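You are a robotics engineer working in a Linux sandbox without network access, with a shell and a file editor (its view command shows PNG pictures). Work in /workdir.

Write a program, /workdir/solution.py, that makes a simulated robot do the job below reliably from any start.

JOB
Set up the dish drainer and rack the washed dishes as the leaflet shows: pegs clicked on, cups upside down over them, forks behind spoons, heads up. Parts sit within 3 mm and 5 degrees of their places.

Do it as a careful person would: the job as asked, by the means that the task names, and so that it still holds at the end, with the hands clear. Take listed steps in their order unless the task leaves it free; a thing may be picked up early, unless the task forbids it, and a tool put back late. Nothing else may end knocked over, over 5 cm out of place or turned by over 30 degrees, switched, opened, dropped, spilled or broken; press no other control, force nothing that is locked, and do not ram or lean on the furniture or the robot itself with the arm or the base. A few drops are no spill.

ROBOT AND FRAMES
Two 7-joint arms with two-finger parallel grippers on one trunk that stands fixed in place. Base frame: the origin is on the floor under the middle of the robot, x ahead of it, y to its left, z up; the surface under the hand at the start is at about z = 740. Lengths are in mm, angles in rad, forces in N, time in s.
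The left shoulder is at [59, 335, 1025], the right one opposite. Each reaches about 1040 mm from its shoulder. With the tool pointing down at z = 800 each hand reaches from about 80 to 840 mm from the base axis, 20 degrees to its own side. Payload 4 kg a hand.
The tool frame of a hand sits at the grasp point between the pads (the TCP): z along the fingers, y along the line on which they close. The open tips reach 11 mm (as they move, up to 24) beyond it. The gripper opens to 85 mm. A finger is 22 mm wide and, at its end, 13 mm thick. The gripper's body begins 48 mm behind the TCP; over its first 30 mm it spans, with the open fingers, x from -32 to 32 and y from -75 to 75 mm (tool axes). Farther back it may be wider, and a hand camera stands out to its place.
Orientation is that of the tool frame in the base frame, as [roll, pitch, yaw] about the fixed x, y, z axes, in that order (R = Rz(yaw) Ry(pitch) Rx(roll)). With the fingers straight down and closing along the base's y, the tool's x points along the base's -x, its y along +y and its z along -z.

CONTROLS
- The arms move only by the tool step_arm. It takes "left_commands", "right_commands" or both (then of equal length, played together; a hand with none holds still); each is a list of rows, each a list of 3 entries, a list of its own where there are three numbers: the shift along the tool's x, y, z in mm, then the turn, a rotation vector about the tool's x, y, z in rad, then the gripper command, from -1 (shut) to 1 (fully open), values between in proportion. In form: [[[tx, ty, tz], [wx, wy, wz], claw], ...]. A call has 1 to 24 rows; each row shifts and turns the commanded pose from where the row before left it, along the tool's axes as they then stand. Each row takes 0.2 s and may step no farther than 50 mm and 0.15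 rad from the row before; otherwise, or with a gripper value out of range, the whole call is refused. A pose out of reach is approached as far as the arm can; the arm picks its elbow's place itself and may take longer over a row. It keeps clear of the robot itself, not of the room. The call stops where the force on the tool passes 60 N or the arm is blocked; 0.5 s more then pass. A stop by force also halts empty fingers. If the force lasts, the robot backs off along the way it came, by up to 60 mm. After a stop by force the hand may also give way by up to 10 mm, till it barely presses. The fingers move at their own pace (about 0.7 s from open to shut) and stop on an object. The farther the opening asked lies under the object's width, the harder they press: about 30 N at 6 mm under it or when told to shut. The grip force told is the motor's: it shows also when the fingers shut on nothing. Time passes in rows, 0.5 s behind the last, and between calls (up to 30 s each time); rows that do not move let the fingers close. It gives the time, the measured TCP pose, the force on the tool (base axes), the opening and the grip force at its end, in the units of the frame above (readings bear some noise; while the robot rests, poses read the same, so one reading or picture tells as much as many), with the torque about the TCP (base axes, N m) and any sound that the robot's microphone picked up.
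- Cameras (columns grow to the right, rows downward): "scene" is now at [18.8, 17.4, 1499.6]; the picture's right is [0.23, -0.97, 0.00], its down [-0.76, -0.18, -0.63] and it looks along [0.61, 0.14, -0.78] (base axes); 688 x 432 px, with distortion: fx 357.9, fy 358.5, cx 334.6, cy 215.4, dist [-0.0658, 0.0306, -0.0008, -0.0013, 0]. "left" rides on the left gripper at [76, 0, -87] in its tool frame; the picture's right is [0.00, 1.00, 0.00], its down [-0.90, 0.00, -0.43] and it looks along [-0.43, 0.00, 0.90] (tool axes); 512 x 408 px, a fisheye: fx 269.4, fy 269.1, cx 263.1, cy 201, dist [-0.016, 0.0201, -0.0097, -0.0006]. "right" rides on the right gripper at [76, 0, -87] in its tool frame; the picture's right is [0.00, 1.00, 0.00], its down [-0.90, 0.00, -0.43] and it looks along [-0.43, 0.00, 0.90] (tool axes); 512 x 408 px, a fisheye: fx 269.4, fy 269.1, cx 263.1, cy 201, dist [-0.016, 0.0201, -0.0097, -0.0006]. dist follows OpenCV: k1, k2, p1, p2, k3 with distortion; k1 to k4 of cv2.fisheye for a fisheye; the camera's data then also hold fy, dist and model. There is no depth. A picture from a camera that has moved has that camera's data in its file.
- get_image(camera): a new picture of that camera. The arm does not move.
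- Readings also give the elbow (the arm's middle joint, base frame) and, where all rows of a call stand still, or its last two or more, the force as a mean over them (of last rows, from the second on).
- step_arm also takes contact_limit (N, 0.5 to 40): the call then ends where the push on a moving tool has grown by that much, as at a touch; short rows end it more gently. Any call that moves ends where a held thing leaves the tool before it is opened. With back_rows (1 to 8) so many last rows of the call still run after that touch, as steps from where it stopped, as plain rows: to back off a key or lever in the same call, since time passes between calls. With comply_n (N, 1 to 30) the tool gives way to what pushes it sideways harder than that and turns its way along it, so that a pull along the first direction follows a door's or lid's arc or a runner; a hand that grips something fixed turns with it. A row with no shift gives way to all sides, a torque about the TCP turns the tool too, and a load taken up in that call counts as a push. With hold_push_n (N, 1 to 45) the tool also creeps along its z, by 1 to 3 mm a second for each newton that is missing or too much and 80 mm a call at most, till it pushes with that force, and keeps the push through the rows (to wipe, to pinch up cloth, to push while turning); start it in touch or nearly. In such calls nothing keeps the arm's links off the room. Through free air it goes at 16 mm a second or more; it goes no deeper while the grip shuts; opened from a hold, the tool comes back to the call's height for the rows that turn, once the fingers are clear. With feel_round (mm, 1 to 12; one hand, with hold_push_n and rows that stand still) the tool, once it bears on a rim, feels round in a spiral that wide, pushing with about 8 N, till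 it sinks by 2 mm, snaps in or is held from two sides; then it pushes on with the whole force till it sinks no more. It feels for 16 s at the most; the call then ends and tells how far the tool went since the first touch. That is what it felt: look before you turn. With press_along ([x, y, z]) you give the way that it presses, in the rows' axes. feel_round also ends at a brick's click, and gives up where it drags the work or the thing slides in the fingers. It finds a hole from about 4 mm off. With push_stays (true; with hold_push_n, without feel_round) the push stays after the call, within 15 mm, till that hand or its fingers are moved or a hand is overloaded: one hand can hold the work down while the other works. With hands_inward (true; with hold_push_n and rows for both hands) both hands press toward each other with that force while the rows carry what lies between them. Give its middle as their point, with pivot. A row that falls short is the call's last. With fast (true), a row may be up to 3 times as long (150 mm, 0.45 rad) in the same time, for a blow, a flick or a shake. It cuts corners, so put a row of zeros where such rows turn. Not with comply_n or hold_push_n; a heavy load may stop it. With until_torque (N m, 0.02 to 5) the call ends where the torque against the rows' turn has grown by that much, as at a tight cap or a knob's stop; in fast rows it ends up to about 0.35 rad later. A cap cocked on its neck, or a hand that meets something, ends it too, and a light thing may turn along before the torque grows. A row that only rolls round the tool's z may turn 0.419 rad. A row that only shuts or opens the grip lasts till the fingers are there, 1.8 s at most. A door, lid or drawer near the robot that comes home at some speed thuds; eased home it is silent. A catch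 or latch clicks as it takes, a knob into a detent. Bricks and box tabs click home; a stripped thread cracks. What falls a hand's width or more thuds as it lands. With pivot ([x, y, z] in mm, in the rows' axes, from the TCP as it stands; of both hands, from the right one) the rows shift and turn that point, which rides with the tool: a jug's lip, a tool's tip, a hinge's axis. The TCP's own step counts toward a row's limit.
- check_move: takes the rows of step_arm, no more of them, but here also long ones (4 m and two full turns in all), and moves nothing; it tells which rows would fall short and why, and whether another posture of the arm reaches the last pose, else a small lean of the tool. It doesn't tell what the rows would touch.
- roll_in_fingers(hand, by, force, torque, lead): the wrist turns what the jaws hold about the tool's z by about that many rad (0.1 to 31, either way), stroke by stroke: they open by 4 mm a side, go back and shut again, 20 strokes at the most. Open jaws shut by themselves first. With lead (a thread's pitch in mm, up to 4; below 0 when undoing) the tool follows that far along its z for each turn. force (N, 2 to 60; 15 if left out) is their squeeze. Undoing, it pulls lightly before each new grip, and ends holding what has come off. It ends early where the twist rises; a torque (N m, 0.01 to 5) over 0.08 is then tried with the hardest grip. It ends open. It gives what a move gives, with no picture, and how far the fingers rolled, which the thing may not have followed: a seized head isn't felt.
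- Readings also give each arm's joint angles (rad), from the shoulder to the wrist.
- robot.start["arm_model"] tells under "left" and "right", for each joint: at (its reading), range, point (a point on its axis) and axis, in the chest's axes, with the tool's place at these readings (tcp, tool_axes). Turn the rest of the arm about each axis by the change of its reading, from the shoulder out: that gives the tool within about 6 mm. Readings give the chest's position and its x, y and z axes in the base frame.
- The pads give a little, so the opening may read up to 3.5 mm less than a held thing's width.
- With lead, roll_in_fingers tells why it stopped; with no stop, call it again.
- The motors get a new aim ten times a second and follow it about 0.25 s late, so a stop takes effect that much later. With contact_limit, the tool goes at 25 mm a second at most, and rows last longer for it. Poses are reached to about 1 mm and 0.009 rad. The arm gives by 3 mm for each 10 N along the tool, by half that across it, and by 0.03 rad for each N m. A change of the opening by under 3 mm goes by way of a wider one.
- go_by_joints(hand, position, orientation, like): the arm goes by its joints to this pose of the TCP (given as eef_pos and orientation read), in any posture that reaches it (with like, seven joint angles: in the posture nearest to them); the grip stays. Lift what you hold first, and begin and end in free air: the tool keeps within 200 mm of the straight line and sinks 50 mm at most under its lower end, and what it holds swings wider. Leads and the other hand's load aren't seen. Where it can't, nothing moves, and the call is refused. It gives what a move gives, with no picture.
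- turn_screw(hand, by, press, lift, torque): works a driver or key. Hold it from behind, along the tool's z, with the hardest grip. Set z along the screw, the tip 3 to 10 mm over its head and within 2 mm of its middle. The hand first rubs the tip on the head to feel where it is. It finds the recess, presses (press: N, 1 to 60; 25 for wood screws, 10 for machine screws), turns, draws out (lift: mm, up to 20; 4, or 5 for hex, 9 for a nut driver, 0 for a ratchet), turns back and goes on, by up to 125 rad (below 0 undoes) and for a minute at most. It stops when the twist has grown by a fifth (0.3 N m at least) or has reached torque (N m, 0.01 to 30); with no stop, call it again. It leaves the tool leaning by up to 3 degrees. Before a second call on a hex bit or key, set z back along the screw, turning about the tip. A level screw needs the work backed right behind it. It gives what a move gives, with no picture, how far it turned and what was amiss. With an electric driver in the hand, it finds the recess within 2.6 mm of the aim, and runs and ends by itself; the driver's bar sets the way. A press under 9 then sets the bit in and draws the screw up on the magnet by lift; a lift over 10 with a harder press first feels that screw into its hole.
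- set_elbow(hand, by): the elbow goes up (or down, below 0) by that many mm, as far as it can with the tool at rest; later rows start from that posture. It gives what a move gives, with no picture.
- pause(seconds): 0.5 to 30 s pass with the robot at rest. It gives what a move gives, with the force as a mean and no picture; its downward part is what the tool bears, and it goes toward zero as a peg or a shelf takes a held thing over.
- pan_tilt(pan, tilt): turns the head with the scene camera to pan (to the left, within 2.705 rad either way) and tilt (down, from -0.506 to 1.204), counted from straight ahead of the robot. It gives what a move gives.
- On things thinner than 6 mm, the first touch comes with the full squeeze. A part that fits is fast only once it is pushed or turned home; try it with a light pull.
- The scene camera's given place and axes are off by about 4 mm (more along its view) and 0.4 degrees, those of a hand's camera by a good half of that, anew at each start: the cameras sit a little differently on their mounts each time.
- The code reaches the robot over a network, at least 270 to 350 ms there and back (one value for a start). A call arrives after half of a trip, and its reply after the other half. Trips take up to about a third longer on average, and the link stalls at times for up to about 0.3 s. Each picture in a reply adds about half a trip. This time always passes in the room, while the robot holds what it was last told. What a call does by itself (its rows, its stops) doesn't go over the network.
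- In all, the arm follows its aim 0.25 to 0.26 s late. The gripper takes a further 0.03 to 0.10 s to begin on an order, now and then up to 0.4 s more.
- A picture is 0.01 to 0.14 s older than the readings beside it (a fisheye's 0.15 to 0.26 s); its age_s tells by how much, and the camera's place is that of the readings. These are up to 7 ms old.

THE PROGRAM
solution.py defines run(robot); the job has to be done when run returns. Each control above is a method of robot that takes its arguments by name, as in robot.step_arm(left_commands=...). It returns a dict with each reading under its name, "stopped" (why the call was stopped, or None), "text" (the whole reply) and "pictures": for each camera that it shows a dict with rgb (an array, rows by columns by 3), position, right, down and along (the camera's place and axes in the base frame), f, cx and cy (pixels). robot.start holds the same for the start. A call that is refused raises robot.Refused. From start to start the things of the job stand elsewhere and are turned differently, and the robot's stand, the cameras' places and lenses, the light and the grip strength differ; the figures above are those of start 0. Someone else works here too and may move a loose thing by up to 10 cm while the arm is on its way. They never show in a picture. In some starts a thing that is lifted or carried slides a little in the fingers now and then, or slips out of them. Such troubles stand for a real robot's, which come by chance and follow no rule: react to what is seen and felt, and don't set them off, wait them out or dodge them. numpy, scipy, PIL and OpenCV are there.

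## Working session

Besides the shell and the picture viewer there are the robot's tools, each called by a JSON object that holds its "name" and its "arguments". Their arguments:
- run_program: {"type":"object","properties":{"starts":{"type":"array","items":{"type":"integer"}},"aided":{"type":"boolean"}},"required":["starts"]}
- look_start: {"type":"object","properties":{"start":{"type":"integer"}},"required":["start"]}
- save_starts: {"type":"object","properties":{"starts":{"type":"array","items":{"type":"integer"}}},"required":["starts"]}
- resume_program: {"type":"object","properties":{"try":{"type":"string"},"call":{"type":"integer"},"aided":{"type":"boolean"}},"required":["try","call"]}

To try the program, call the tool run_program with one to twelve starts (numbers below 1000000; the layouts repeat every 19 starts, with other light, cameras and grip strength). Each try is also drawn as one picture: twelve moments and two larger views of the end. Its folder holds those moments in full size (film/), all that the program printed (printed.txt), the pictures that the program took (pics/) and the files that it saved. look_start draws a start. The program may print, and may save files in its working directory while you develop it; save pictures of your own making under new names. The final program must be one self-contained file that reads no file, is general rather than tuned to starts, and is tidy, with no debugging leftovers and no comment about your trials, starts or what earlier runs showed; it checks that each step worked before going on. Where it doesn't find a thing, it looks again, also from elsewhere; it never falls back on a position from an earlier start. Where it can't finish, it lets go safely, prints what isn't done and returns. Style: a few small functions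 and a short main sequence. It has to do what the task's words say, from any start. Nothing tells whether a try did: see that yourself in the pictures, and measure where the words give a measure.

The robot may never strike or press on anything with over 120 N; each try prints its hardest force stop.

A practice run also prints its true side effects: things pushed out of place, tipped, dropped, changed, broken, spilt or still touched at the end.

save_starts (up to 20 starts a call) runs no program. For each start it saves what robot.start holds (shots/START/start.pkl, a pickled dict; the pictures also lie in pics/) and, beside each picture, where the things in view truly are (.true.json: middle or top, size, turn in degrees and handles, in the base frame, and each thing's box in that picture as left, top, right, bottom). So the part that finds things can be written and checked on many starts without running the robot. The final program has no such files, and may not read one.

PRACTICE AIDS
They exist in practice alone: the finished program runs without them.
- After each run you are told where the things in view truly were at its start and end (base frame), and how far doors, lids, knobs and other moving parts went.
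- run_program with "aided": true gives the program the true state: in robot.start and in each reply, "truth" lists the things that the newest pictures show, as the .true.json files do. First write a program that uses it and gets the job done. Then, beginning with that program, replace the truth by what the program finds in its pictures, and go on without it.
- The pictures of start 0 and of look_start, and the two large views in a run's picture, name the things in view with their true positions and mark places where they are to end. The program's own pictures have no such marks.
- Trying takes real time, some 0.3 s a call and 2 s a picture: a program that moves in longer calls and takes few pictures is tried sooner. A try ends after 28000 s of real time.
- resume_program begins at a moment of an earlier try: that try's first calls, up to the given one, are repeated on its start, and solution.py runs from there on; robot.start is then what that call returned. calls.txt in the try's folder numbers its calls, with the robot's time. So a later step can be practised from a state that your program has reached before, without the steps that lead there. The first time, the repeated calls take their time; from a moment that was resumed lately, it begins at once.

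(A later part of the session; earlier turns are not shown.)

```bash
cd /workdir && sed -n 268,446p src/c_vision.py; sed -n 1,75p src/a_geometry.py
```

```text
        patch = cv2.getRectSubPix(image, (width + 2 * half, height + 2 * half), (u + (width - 1) / 2, v + (height - 1) / 2))
        scores = scores + sign * cv2.matchTemplate(patch, kernel / max(kernel.sum(), 1), cv2.TM_CCORR)
    return scores


def overlap(first, second):
    points = moved(inv(first.pose) @ second.pose, second.kind.shape.skin)
    return first.kind.shape.distance(points) < -3.5 and not (first.kind is HOLDER and second.kind in CUTLERY)


def missing(group, things):
    return sum(kind.count for kind in group) - sum(thing.kind in group for thing in things)


def find_things(picture, kinds, things, mishaps=False):
    """Adds to things those of the kinds that are missing from it and show in the picture."""
    for group in kinds:
        colour = group[0].colour
        wanted = picture.colour_map(colour)
        unwanted = picture.colour_map(colour if colour == 'beech' else 'foreign')

        def explain(thing):
            unexplained = 1 - cv2.dilate(picture.silhouette(thing.kind.shape, thing.pose), np.ones((3, 3)))
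            unwanted[:] *= unexplained
            if thing.kind is not DRAINER:
                wanted[:] *= unexplained
            elif colour == 'blue':
                wanted[:] *= np.maximum(unexplained, picture.cool > 0.8)

        if not missing(group, things):
            continue
        for thing in things:
            explain(thing)
        lead, tried = group[0], []
        for pose in blobs(picture, lead, lead.stances + lead.mishaps * mishaps, wanted, unwanted):
            if not missing(group, things) or len(tried) > 12 * len(group):
                break
            if any(gap(pose, old)[0] < 12 and gap(pose, old)[1] < 20 for old in tried):
                continue
            if cover_scores(picture.silhouette(lead.shape, pose), wanted, unwanted).item() < 0.3:
                continue
            tried.append(pose)
            fit, kind = best_reading(picture, lead, pose, things, 8, 6)
            thing = Thing(kind, fit.pose)
            if fit.match > 0.5 and fit.in_view > 0.4 and not any(overlap(old, thing) for old in things):
                things.append(thing)
                explain(thing)


def coloured_space(pictures, kind, things, origin):
    """For a block of cubes over the table: how well each shows the kind's colour in all pictures.
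    Known things, and patches too broad for the kind, count neither for nor against it."""
    points = np.moveaxis(np.mgrid[:100, :100, :40], 0, -1) * CUBE + origin
    space = np.ones(points.shape[:3])
    bodies = [(thing.kind.shape, thing.pose) for thing in things
              if thing.kind is not DRAINER and (thing.kind is not REST or kind is RACK)]
    for picture in pictures:
        image = picture.colour_map(kind.colour)
        breadth = int((np.median(kind.shape.high - kind.shape.low) + 20) * 1.3 / picture.pixel_size(points[50, 50, 0]))
        unknown = cv2.morphologyEx(np.uint8(image > 0.4), cv2.MORPH_OPEN, np.ones((breadth | 1, breadth | 1)))
        for shape, pose in bodies + [picture.hand]:
            unknown |= picture.silhouette(shape, pose)
        image[cv2.dilate(unknown, np.ones((3, 3))) > 0] = 0.3
        pixels = picture.project(points).reshape(100, -1, 2)
        shown = np.where(picture.inside(pixels), sample(cv2.GaussianBlur(image, (0, 0), 1.2), pixels), 0.3)
        space *= 0.1 + 0.9 * shown.reshape(space.shape)
    return space ** (1.5 / len(pictures))


def climb(poses, points, score, sizes):
    """Moves each pose at random, by steps of the given sizes, wherever that raises the score of its points."""
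    random, middle = np.random.default_rng(0), points.mean(0)
    radius, best = norm(points - middle, axis=1).mean(), np.full(len(poses), -np.inf)
    for size in np.r_[0, sizes]:
        trials, steps = poses.copy(), size * random.normal(size=(2, len(poses), 3))
        trials[:, :3, :3] = Rotation.from_rotvec(steps[0] / radius).as_matrix() @ poses[:, :3, :3]
        trials[:, :3, 3] += (poses - trials)[:, :3, :3] @ middle + steps[1]
        scores = score(points @ trials[:, :3, :3].transpose(0, 2, 1) + trials[:, None, :3, 3])
        poses, best = np.where((scores > best)[:, None, None], trials, poses), np.maximum(scores, best)
    return poses[np.argsort(-best)]


def random_turns(kind, count, random):
    """Rotations for a thing that has fallen: most of them near a stance, with any heading, the others any way."""
    stances = random.choice([stance[:3, :3] for stance, _ in kind.stances + kind.mishaps], count)
    tilts = random.normal(size=(count, 3)) * random.choice([0.1, 0.25, 2], (count, 1))
    return spin(2, random.uniform(0, 2 * np.pi, count)) @ Rotation.from_rotvec(tilts).as_matrix() @ stances


def rough_poses(pictures, kind, point, things):
    """Different poses round the point in which the kind just fills a space that has its colour."""
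    origin, shape = np.array([point[0] - 50 * CUBE, point[1] - 50 * CUBE, TABLE]), kind.shape
    space, random = coloured_space(pictures, kind, things, origin), np.random.default_rng(0)
    floored, around = np.pad(space, [(0, 0), (0, 0), (1, 0)]), random.uniform(shape.low - 9, shape.high + 9, (9000, 3))
    points = np.r_[random.choice(shape.skin, 100), random.choice(around[np.abs(shape.distances(around) - 7) < 2], 100)]
    weights = np.repeat([0.01, -0.008], 100)

    def filling(places):
        index = ((places - origin) / CUBE + (0.5, 0.5, 1.5)).astype(int).clip(0, np.array(floored.shape) - 1)
        hover = np.abs(places[:, :100, 2].min(1) - TABLE)
        return floored[index[..., 0], index[..., 1], index[..., 2]] @ weights - 0.002 * hover

    odds = (space - gaussian_filter(space, shape.radius / 3 / CUBE, mode='nearest')).clip(0) ** 3
    odds = (odds * np.exp(-np.arange(40) * CUBE / shape.radius)).ravel() + 1e-9
    seeds = origin + CUBE * np.transpose(np.unravel_index(random.choice(space.size, 15000, p=odds / odds.sum()), space.shape))
    poses = np.tile(np.eye(4), (len(seeds), 1, 1))
    poses[:, :3, :3] = random_turns(kind, len(seeds), random)
    poses[:, :3, 3] = seeds - np.einsum('nij,nj->ni', poses[:, :3, :3], random.choice(shape.skin, len(seeds)))
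    poses = climb(climb(poses, points, filling, [])[:400], points, filling, np.geomspace(shape.radius / 8, 0.7, 200))
    found, ends = [], np.outer([shape.low[2], shape.high[2]], (0, 0, 1))
    for pose in poses:
        if not any(norm(moved(pose, ends) - moved(old, ends), axis=1).max() < 8 + shape.radius / 10 and
                   (kind in TURNED + CUTLERY or abs(pose[:3, 1] @ old[:3, 1]) > 0.9) for old in found):
            found.append(pose)
            yield pose


def settled(kind, pose, leeway=2):
    """The pose rolled level (or on edge) about the thing's own axis, and put exactly into a stance that it is nearly in."""
    if kind in TURNED or kind in CUTLERY and abs(pose[2, 2]) < 0.8:
        roll = np.degrees(np.arctan2(-pose[2, 1], -pose[2, 0]))
        pose = pose @ turn(z=roll + 90 * (kind in CUTLERY and abs(roll % 180 - 90) < 20))
    elif kind is HOLDER and pose[2, 0] > 0.7:
        pose = pose @ turn(z=180)
    middle = shift(*kind.shape.middle)
    for stance, _ in kind.stances + kind.mishaps:
        guess = turn(z=heading(pose) - heading(stance)) @ stance
        guess = shift(*(pose @ middle - guess @ middle)[:2, 3], TABLE) @ guess
        distance, angle = gap(guess @ middle, pose @ middle)
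        if distance < leeway and angle < 2 * leeway:
            return guess
    return pose


def fit_freely(pictures, kind, pose, others):
    """Fits a thing in all its six freedoms to pictures from several sides."""
    pose = settled(kind, pose)
    views = [(picture, *picture.outline(kind.shape, pose, others, 7)[:2]) for picture in pictures]
    views = [view for view in views if len(view[1]) > 4]

    def edginess(places):
        parts = np.split(places, np.cumsum([len(points) for _, points, _ in views]), axis=1)
        return sum(picture.edginess(part, normals, kind.colour) for (picture, _, normals), part in zip(views, parts))

    if len(views) < 2:
        return Fit(pose, 0.0, 0.0)
    points = moved(inv(pose), np.concatenate([points for _, points, _ in views]))
    pose = settled(kind, climb(np.tile(pose, (30, 1, 1)), points, edginess, np.geomspace(3, 0.5, 40))[0])
    return refine(pictures, kind, pose, shift(*moved(pose, kind.shape.middle)), np.full(6, 10), others)


def variants(kind, pose):
    """Poses that a fit may be a misreading of: in a stance near it, end for end, rolled over or slid along."""
    middle = shift(*kind.shape.middle)
    changes = [turn(x=180), shift(z=8), shift(z=-8)] + [turn(z=90)] * (kind in CUTLERY)
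    return [settled(kind, pose, 10)] + [pose @ middle @ change @ inv(middle) for change in changes]


def find_fallen(pictures, kinds, point, things):
    """The thing of one of the kinds that rests round the point in whatever way, or None."""
    poses, found = itertools.islice(rough_poses(pictures, kinds[0], point, things), 10), []
    for count in (2, 1, 0):
        for pose, kind in itertools.product(poses, kinds):
            fit = fit_freely(pictures, kind, pose, things)
            if fit.in_view > 0.3 and -4.5 < clearance([(kind.shape, settled(kind, fit.pose))], things) < 5:
                unlikely = kind is HOLDER and fit.pose[2, 2] < -0.9
                found.append((fit.match * fit.in_view ** 0.3 - 0.15 * unlikely, fit, kind))
        found.sort(key=lambda item: -item[0])
        poses = [pose for _, fit, kind in found[:count] for pose in variants(kind, fit.pose)]
    return next((Thing(kind, settled(kind, fit.pose), grain=1.0, fallen=True) for _, fit, kind in found if fit.match > 0.6), None)


def find_leaflet(picture, drainer):
    """The leaflet stands behind the drainer."""
    start = shift(*drainer.pose[:3, 3]) @ shift(210, 40)
    start = search(picture, LEAFLET, start, start, PLANAR * np.repeat([95, 18], 3), [])
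    return fit_standing(picture, LEAFLET, start, [], 12, 3)


"""Sets up the dish drainer and racks the dishes in the order of the leaflet.

Every thing is a small geometric model. The head camera finds the models on the table, the
hand cameras fit them exactly (on the table, in the fingers and in their places), and a planner
picks grasps that are in reach and clear of the other things. Lengths are in mm, angles in degrees
(joints in rad), poses are 4 x 4 matrices in the base frame.
"""
import contextlib
import functools
import itertools
from dataclasses import dataclass, field, replace

import cv2
import numpy as np
from scipy.ndimage import gaussian_filter
from scipy.optimize import least_squares
from scipy.spatial import ConvexHull
from scipy.spatial.transform import Rotation

TABLE = 740.0
inv = np.linalg.inv
norm = np.linalg.norm


class Trouble(Exception):
    """A step did not go as planned."""


class Shortfall(Trouble):
    """An arm could not reach a pose."""


# ---------------------------------------------------------------- poses

def shift(x=0.0, y=0.0, z=0.0):
    pose = np.eye(4)
    pose[:3, 3] = x, y, z
    return pose


def twist(vector):
    """The pose of a shift (first three entries) and a rotation vector in degrees (last three)."""
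    pose = shift(*vector[:3])
    pose[:3, :3] = cv2.Rodrigues(np.radians(np.array(vector[3:], float)))[0]
    return pose


def untwist(pose):
    return np.r_[pose[:3, 3], Rotation.from_matrix(pose[:3, :3]).as_rotvec(degrees=True)]


def turn(x=0.0, y=0.0, z=0.0):
    return twist([0, 0, 0, x, y, z])


def spin(axis, angles):
    """Rotation matrices about the y (1) or z (2) axis."""
    i, j = (axis + 1) % 3, (axis + 2) % 3
    matrices = np.zeros(np.shape(angles) + (3, 3))
    matrices[..., axis, axis] = 1
    matrices[..., i, i] = matrices[..., j, j] = np.cos(angles)
    matrices[..., j, i], matrices[..., i, j] = np.sin(angles), -np.sin(angles)
    return matrices


def moved(pose, points):
    return np.asarray(points, float) @ pose[:3, :3].T + pose[:3, 3]


def gap(first, second):
    """Distance and angle between two poses."""
    vector = untwist(inv(first) @ second)
    return norm(vector[:3]), norm(vector[3:])
```

```bash
cd /workdir; wc -l src/*.py; cat src/g_job.py
```

```text
  203 src/a_geometry.py
  160 src/b_models.py
  471 src/c_vision.py
  157 src/d_arm.py
  362 src/e_plan.py
  250 src/f_scene.py
  383 src/g_job.py
 1986 total


# ---------------------------------------------------------------- handling

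@dataclass
class Step:
    """Things of a kind go to places on their host. way_in leads there by offsets,
    play is how far above or below its place a thing may meet its seat, sway is how it may
    shift and lean there once it is let go, and beyond the tolerance (mm, degrees) it is put in anew."""
    kind: Kind
    host: Kind
    places: list
    way_in: list
    play: float
    sway: tuple
    tolerance: tuple


def offset(up, left=0, back=0, roll=0, pitch=0):
    return np.array([back, left, up, roll, pitch, 0])


PAST_HEADS = [offset(105, -4, -100, 7, 25), offset(95, -4, roll=7), offset(78, -4, roll=7), offset(40, -1, roll=7), offset(18)]
STEPS = [
    Step(RACK, DRAINER, [RACK_PLACE], [offset(25), offset(8)], 2.5, (5, 5, 0, 0, 0, 3), (2.8, 2.5)),
    Step(HOLDER, DRAINER, [HOLDER_PLACE], [offset(35), offset(19)], 4, (5, 5, 0, 0, 0, 3), (2.8, 2.5)),
    Step(PEG, DRAINER, [shift(x, y, FLOOR) for x, y in STUDS], [offset(65), offset(13)], 3, (2, 2, 0, 5, 5, 0), (5, 15)),
    Step(PLATE, RACK, [shift(0, y + 12, 72) @ turn(x=90) for y in (48, 16, -16, -48)],
         [offset(110, 4), offset(72, 4), offset(46, 4), offset(34)], 17, (3, 5, 0, 6, 0, 0), (9, 12)),
    Step(FORK, HOLDER, [shift(x, y, 4) for x, y in CELLS[:3]], PAST_HEADS, 10, (0, 0, 0, 10, 9, 0), (9, 15)),
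    Step(SPOON, HOLDER, [shift(x, y, 4) for x, y in CELLS[3:]], PAST_HEADS, 10, (0, 0, 0, 10, 9, 0), (9, 15)),
    Step(CUP, DRAINER, [shift(x, y, FLOOR) @ CUP_OVER for x, y in STUDS[::-1]], [offset(75), offset(8)],
         6, (12, 12, 0, 0, 0, 0), (2.5, 4)),
]
ROUND_ABOUT = sorted(itertools.product((0, -1.7, 1.7), repeat=2), key=norm)


def nearest_like(kind, pose, goal):
    """Of the poses in which the thing looks the same, the one nearest to the goal."""
    if kind in TURNED:
        return pose @ turn(z=heading(inv(pose) @ goal))
    return min((pose @ symmetry for symmetry in symmetries(kind)), key=lambda option: gap(option, goal)[1])


def hold_for(scene, arm, thing, pose, grip, hand, extra=(), lift=70.0):
    hold = best_hold(arm, thing.kind, pose, grip, hand, scene.others(thing) + list(extra), lift)
    if hold.cost == np.inf:
        raise Trouble(f'no room for the {arm.side} hand at the {thing.kind.name}')
    return hold


def inspect(scene, arm, thing):
    """Looks at the thing and its neighbours; they must still be there, and be what they seemed."""
    kind, count, picture = thing.kind, len(scene.things), arm.look()
    near = [other for other in scene.loose(thing.middle, 170) if other is thing or not other.fallen]
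    review(scene, picture, sorted(near, key=lambda other: norm(other.middle - thing.middle)))
    if len(scene.things) < count:
        find_things(picture, GROUPS, scene.things)
    if len(scene.things) < count or thing not in scene.things or thing.kind is not kind:
        raise Trouble(f'things have changed round the {kind.name}')


def close_on(arm, thing, grasp, target):
    """Goes gently to the target and shuts the fingers, which bring the thing to their middle and square to themselves."""
    if not arm.glide(target, touch=6):
        arm.go(target, within=1, touch=6)
    elif gap(arm.pose, target)[0] < 4:
        arm.glide(shift(z=1.5) @ arm.pose)
    else:
        raise Trouble(f'the fingers met something on their way to the {thing.kind.name}')
    slide = untwist(inv(arm.pose) @ nearest_like(thing.kind, thing.pose, arm.pose @ inv(grasp.pose)) @ grasp.pose)
    arm.jaws(0)
    if not max(grasp.width - 5, 1) < arm.opening < grasp.width + 4:
        raise Trouble(f'the fingers missed the {thing.kind.name}')
    arm.load, arm.held = thing, twist(slide * (1, 0, 1, 0, 1, 0)) @ inv(grasp.settling @ grasp.pose)


def take(scene, arm, thing, grasp):
    arm.tried.append(grasp)
    hold = hold_for(scene, arm, thing, thing.pose, grasp.pose, grasp.taking)
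    arm.open_for(grasp)
    ready = hold.pose @ shift(z=-BACK_OFF)
    travel(arm, raised(arm, ready, max(OVERHEAD - height_of([(arm.shape, ready)]), 0)), scene.things, hold.joints)
    inspect(scene, arm, thing)
    hold = hold_for(scene, arm, thing, thing.pose, grasp.pose, grasp.taking)
    travel(arm, hold.pose @ shift(z=-BACK_OFF), scene.things, hold.joints)
    inspect(scene, arm, thing)
    target = nearest_like(thing.kind, thing.pose, hold.pose @ inv(grasp.pose)) @ grasp.pose
    arm.go(target @ shift(z=-25), within=1)
    close_on(arm, thing, grasp, target)
    arm.go(shift(z=40) @ arm.pose)
    picture = arm.look()
    check_load(scene, arm, picture)
    if thing.kind in CUTLERY:
        check_head(scene, picture, thing)


def check_head(scene, picture, thing):
    """Makes sure, from close by, that a fork is a fork and a spoon a spoon."""
    matches = {kind: refine([picture], kind, thing.pose, shift(*thing.middle), np.ones(6), scene.others(thing)).match
               for kind in CUTLERY}
    if max(matches.values()) > matches[thing.kind] + 0.06:
        raise Trouble(f'what the fingers hold is no {thing.kind.name}')


def check_load(scene, arm, picture):
    """Finds how the thing sits in the fingers now."""
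    thing, pads = arm.load, arm.pose @ shift(z=finger_tip(arm.grasp.width) - 5)
    spans = np.array([9, 1, 5, 6, 0, 3] if thing.kind is PLATE else [9, 0.5, 9, 0.5, 12, 0.5])
    fit = track(picture, thing.kind, thing.pose, pads, spans, scene.others(thing))
    if fit.match < 0.45:
        fit = track(picture, thing.kind, thing.pose, pads, spans * (1.7, 1, 1.7, 1.5, 3, 1), scene.others(thing))
    if arm.opening < 1 or fit.match < 0.3:
        raise Trouble(f'the {thing.kind.name} does not sit in the fingers as it should')
    thing.pose, arm.held = fit.pose, inv(arm.pose) @ fit.pose


def press_home(arm, target):
    """Presses a peg down in small steps, steering it to stay over its stud, till it clicks."""
    for _ in range(20):
        if arm.clicked or arm.force[2] > 22:
            break
        x, y, _ = (target - arm.pose)[:3, 3] / 2
        arm.step([arm.row((x, y, -1.2)), arm.still])


def seat(arm, above, target, step, attempt):
    """Lowers the thing till it stands, and tells whether it is home.
    On the rim of a frame or stud, later attempts try round about."""
    for x, y in ROUND_ABOUT[:1 + 4 * attempt * (step.kind in (RACK, HOLDER, PEG))]:
        arm.go(shift(x, y) @ above, within=0.6)
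        arm.clicked = False
        if not arm.glide(shift(x, y, -step.play - 3) @ target, touch=4):
            break
        if step.kind is PEG and arm.pose[2, 3] < target[2, 3] + 7.5:
            press_home(arm, shift(x, y) @ target)
            return arm.clicked
        if arm.pose[2, 3] < target[2, 3] + step.play:
            return True
    return False


def let_go(arm):
    arm.load = None
    arm.jaws(arm.grasp.release)
    arm.go(arm.pose @ shift(z=-BACK_OFF), stride=15)


def put(scene, arm, step, place):
    """Brings what the arm holds to the place on the step's host and lets it go."""
    thing, host = arm.load, scene.the(step.host)

    def way_in():
        hold = hold_for(scene, arm, thing, host.pose @ place, inv(arm.held), arm.grasp.leaving)
        frame = host.pose @ shift(*place[:3, 3])
        return [nudged(hold.pose, frame, vector) for vector in step.way_in + [offset(0)]], hold

    attempts = [0, 1, 2]
    for _ in range(7):
        if not attempts:
            break
        path, hold = way_in()
        travel(arm, path[0], scene.things, hold.joints)
        picture, before = arm.look(), thing.pose
        check_load(scene, arm, picture)
        if not follow_drainer(scene, picture) and drainer_has_moved(scene, scene.head_picture(arm=arm)):
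            continue
        if gap(before, thing.pose)[0] > 8 or gap(before, thing.pose)[1] > 4:
            continue
        if step.kind is PEG:
            follow_stud(scene, picture, place)
        path, hold = way_in()
        travel(arm, path[0], scene.things, hold.joints)
        attempt = attempts.pop(0)
        seated = not any(arm.glide(pose, touch=6) for pose in path[1:-1]) and seat(arm, *path[-2:], step, attempt)
        if arm.opening < 1:
            raise Trouble(f'the {thing.kind.name} has left the fingers')
        if (not drainer_has_moved(scene, scene.head_picture(arm=arm)) or step.kind is PEG) and seated:
            return let_go(arm)
        arm.go(shift(z=path[0][2, 3] - arm.pose[2, 3]) @ arm.pose, stride=15)
    raise Trouble(f'the {thing.kind.name} does not go into its place')


def set_down(scene, arm, stop):
    """Stands what the arm holds on the table."""
    thing = arm.load
    for height in (60, 25):
        hold = hold_for(scene, arm, thing, stop, inv(arm.held), arm.grasp.leaving)
        travel(arm, shift(z=height) @ hold.pose, scene.things, hold.joints)
        with contextlib.suppress(Trouble):
            check_load(scene, arm, arm.look())
    arm.glide(shift(z=-20) @ hold.pose, touch=4)
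    let_go(arm)


def hand_over(scene, giver, taker, grasp, stop):
    thing = giver.load
    give = hold_for(scene, giver, thing, stop, inv(giver.held), giver.grasp.leaving, lift=0)
    travel(giver, give.pose, scene.things, give.joints)
    check_load(scene, giver, giver.look())
    hand = hand_as_thing(giver.grasp.leaving, giver.pose)
    hold = hold_for(scene, taker, thing, thing.pose, grasp.pose, grasp.taking, [hand], lift=0)
    taker.open_for(grasp)
    travel(taker, hold.pose @ shift(z=-90), scene.things + [hand], hold.joints)
    taker.go(hold.pose @ shift(z=-35), within=1)
    close_on(taker, thing, grasp, hold.pose)
    let_go(giver)
    giver.go(giver.pose @ shift(z=-50))
    park(scene, giver)


def make_room(scene, candidates):
    """Presses lightly on a piece of cutlery that lies too close to another, and slides it aside."""
    for thing, way in itertools.chain(*[slides(scene, candidate) for candidate in candidates]):
        arm, hold = finger_on(scene, thing)
        if hold.cost < np.inf:
            scene.handled = thing
            park(scene, *[other for other in scene.arms if other is not arm])
            arm.jaws(0)
            travel(arm, shift(z=20) @ hold.pose, scene.things, hold.joints)
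            if arm.glide(shift(z=-6) @ hold.pose, touch=2):
                arm.step([arm.still] * 2 + [arm.row(way / 8)] * 8 + [arm.still], hold_push_n=3)
            arm.go(shift(z=BACK_OFF) @ arm.pose)
            return recover(scene)
    raise Trouble('nothing can be taken to the next place')


def check_place(scene, arm, thing, step, place):
    """Finds how the thing that was let go stands at its place, if need be from elsewhere."""
    host = scene.the(step.host)
    for azimuth in (None, 0, 50, -50):
        with contextlib.suppress(Trouble):
            if azimuth is not None:
                travel(arm, view_of(arm, thing.middle, azimuth, 40, 270), scene.things)
            picture = arm.look()
            follow_drainer(scene, picture)
            frame = host.pose @ shift(*place[:3, 3])
            fit = track(picture, thing.kind, host.pose @ place, frame, np.array(step.sway), scene.others(thing))
            if fit.match > {RACK: 0.72, HOLDER: 0.72, PEG: 0.3}.get(step.kind, 0.5) and fit.in_view > 0.2:
                thing.pose = fit.pose
                return
    raise Trouble(f'the {thing.kind.name} is not in its place')


def stand_again(scene, arm, thing, step, place):
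    """Takes hold of a piece of cutlery that has tipped in its cell, and stands it on its end."""
    grasp = arm.grasp
    hold = hold_for(scene, arm, thing, thing.pose, grasp.pose, grasp.leaving, lift=10)
    travel(arm, hold.pose @ shift(z=-25), scene.things, hold.joints)
    close_on(arm, thing, grasp, hold.pose)
    goal = nearest_like(thing.kind, scene.the(step.host).pose @ place, thing.pose)
    arm.go(shift(z=8) @ goal @ inv(arm.held))
    check_load(scene, arm, arm.look())
    if not seat(arm, shift(z=8) @ goal @ inv(arm.held), goal @ inv(arm.held), step, 0):
        raise Trouble(f'the {thing.kind.name} does not go into its place')
    let_go(arm)
    check_place(scene, arm, thing, step, place)


def deliver(scene, step, place):
    """Moves a thing of the step's kind to the place, or to a stop on its way there. What lies in the way goes first."""
    goal = scene.the(step.host).pose @ place
    if not any(thing.kind is step.kind for thing in scene.loose()):
        for thing in scene.loose():
            if thing.kind in group_of(step.kind):
                scene.lose(thing)
        look_for_lost(scene)
        sweep(scene, step.kind)
    candidates = [thing for thing in scene.loose() if thing.kind is step.kind]
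    choices = ([thing for thing in candidates if overlap(thing, Thing(step.kind, goal))],
               [thing for thing in candidates if thing.fallen], candidates)
    plans = itertools.chain((plan_for(scene, choice, goal) for choice in choices if choice),
                            (clearing_plan(scene, thing) for thing in candidates))
    plan = next(filter(None, plans), None)
    if not plan:
        return make_room(scene, candidates)
    thing, arm = plan.thing, plan.arm
    scene.handled = thing
    park(scene, *[other for other in scene.arms if other is not arm])
    take(scene, arm, thing, plan.grasp)
    if plan.taker:
        hand_over(scene, arm, *plan.taker, plan.stop)
        arm = plan.taker[0]
    elif plan.stop is not None:
        set_down(scene, arm, plan.stop)
        return recover(scene)
    put(scene, arm, step, place)
    check_place(scene, arm, thing, step, place)


def is_filled(scene, step, place, leeway):
    """Whether a thing stands in the place; that thing then counts as placed."""
    goal = scene.the(step.host).pose @ place
    for thing in scene.loose():
        miss = gap(nearest_like(thing.kind, thing.pose, goal), goal)
        if thing.kind is step.kind and (np.subtract(miss, step.tolerance) < leeway).all():
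            thing.placed = True
            return True
    return False


def resting_place(scene, arm):
    thing, others = arm.load, scene.others(arm.load)
    for height in (0, 10, 25, 45):
        for stops in itertools.islice(free_stands(scene, thing, thing.middle), 40):
            for stop in shift(z=height) @ np.array(stops):
                if best_hold(arm, thing.kind, stop, inv(arm.held), arm.grasp.leaving, others).cost < 10:
                    return stop
    raise Trouble(f'there is no room to set the {thing.kind.name} down')


def clear_hands(scene):
    """Sets down what the hands still hold and takes them out of the way."""
    for arm in sorted(scene.arms, key=lambda arm: arm.load is not None):
        arm.wait(3)
        if arm.load and arm.opening < 1.5:
            scene.lose(arm.load)
            arm.load = None
        if arm.load:
            set_down(scene, arm, resting_place(scene, arm))
        elif arm.grasp and clearance(bodies_at(arm, arm.pose), scene.things) < 25:
            arm.jaws(arm.grasp.opening)
            arm.glide(arm.pose @ shift(z=-BACK_OFF), touch=10)
        park(scene, arm)
        arm.jaws(85)


def recover(scene):
    """Clears the hands and finds all things anew, above all the one that was handled last."""
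    clear_hands(scene)
    if scene.handled in scene.loose():
        scene.lose(scene.handled)
    survey(scene)


def fill(scene, step, place):
    """Gets a thing to the place, beginning anew after trouble."""
    troubled = False
    for arm in scene.arms:
        arm.tried.clear()
    for attempt in range(16):
        try:
            if troubled:
                recover(scene)
            else:
                deliver(scene, step, place)
            troubled = False
            if is_filled(scene, step, place, attempt / 4):
                return
        except Trouble as trouble:
            print(f'Trying again: {trouble}.')
            troubled = True
    raise Trouble(f'a {step.kind.name} could not be put in its place')


def prepare(scene):
    park(scene, *scene.arms)
    for attempts_left in (2, 1, 0):
        try:
            scene.things.clear()
            calibrate(scene, find_drainer(scene))
            break
        except Trouble:
            if not attempts_left:
                raise
    survey(scene)
    scene.things.append(cutlery_rest(scene.things))
    scene.spots, scene.homes = table_spots(scene.things), [replace(thing) for thing in scene.loose()]


def run(robot):
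    scene = Scene(robot)
    to_do = [(step, place) for step in STEPS for place in step.places]
    try:
        prepare(scene)
        while to_do:
            fill(scene, *to_do[0])
            del to_do[0]
        print('The drainer is set up and the dishes are racked.')
    except Trouble as trouble:
        print(f'Stopped: {trouble}. Not in place: {", ".join(step.kind.name for step, _ in to_do)}.')
    with contextlib.suppress(Trouble):
        clear_hands(scene)
```

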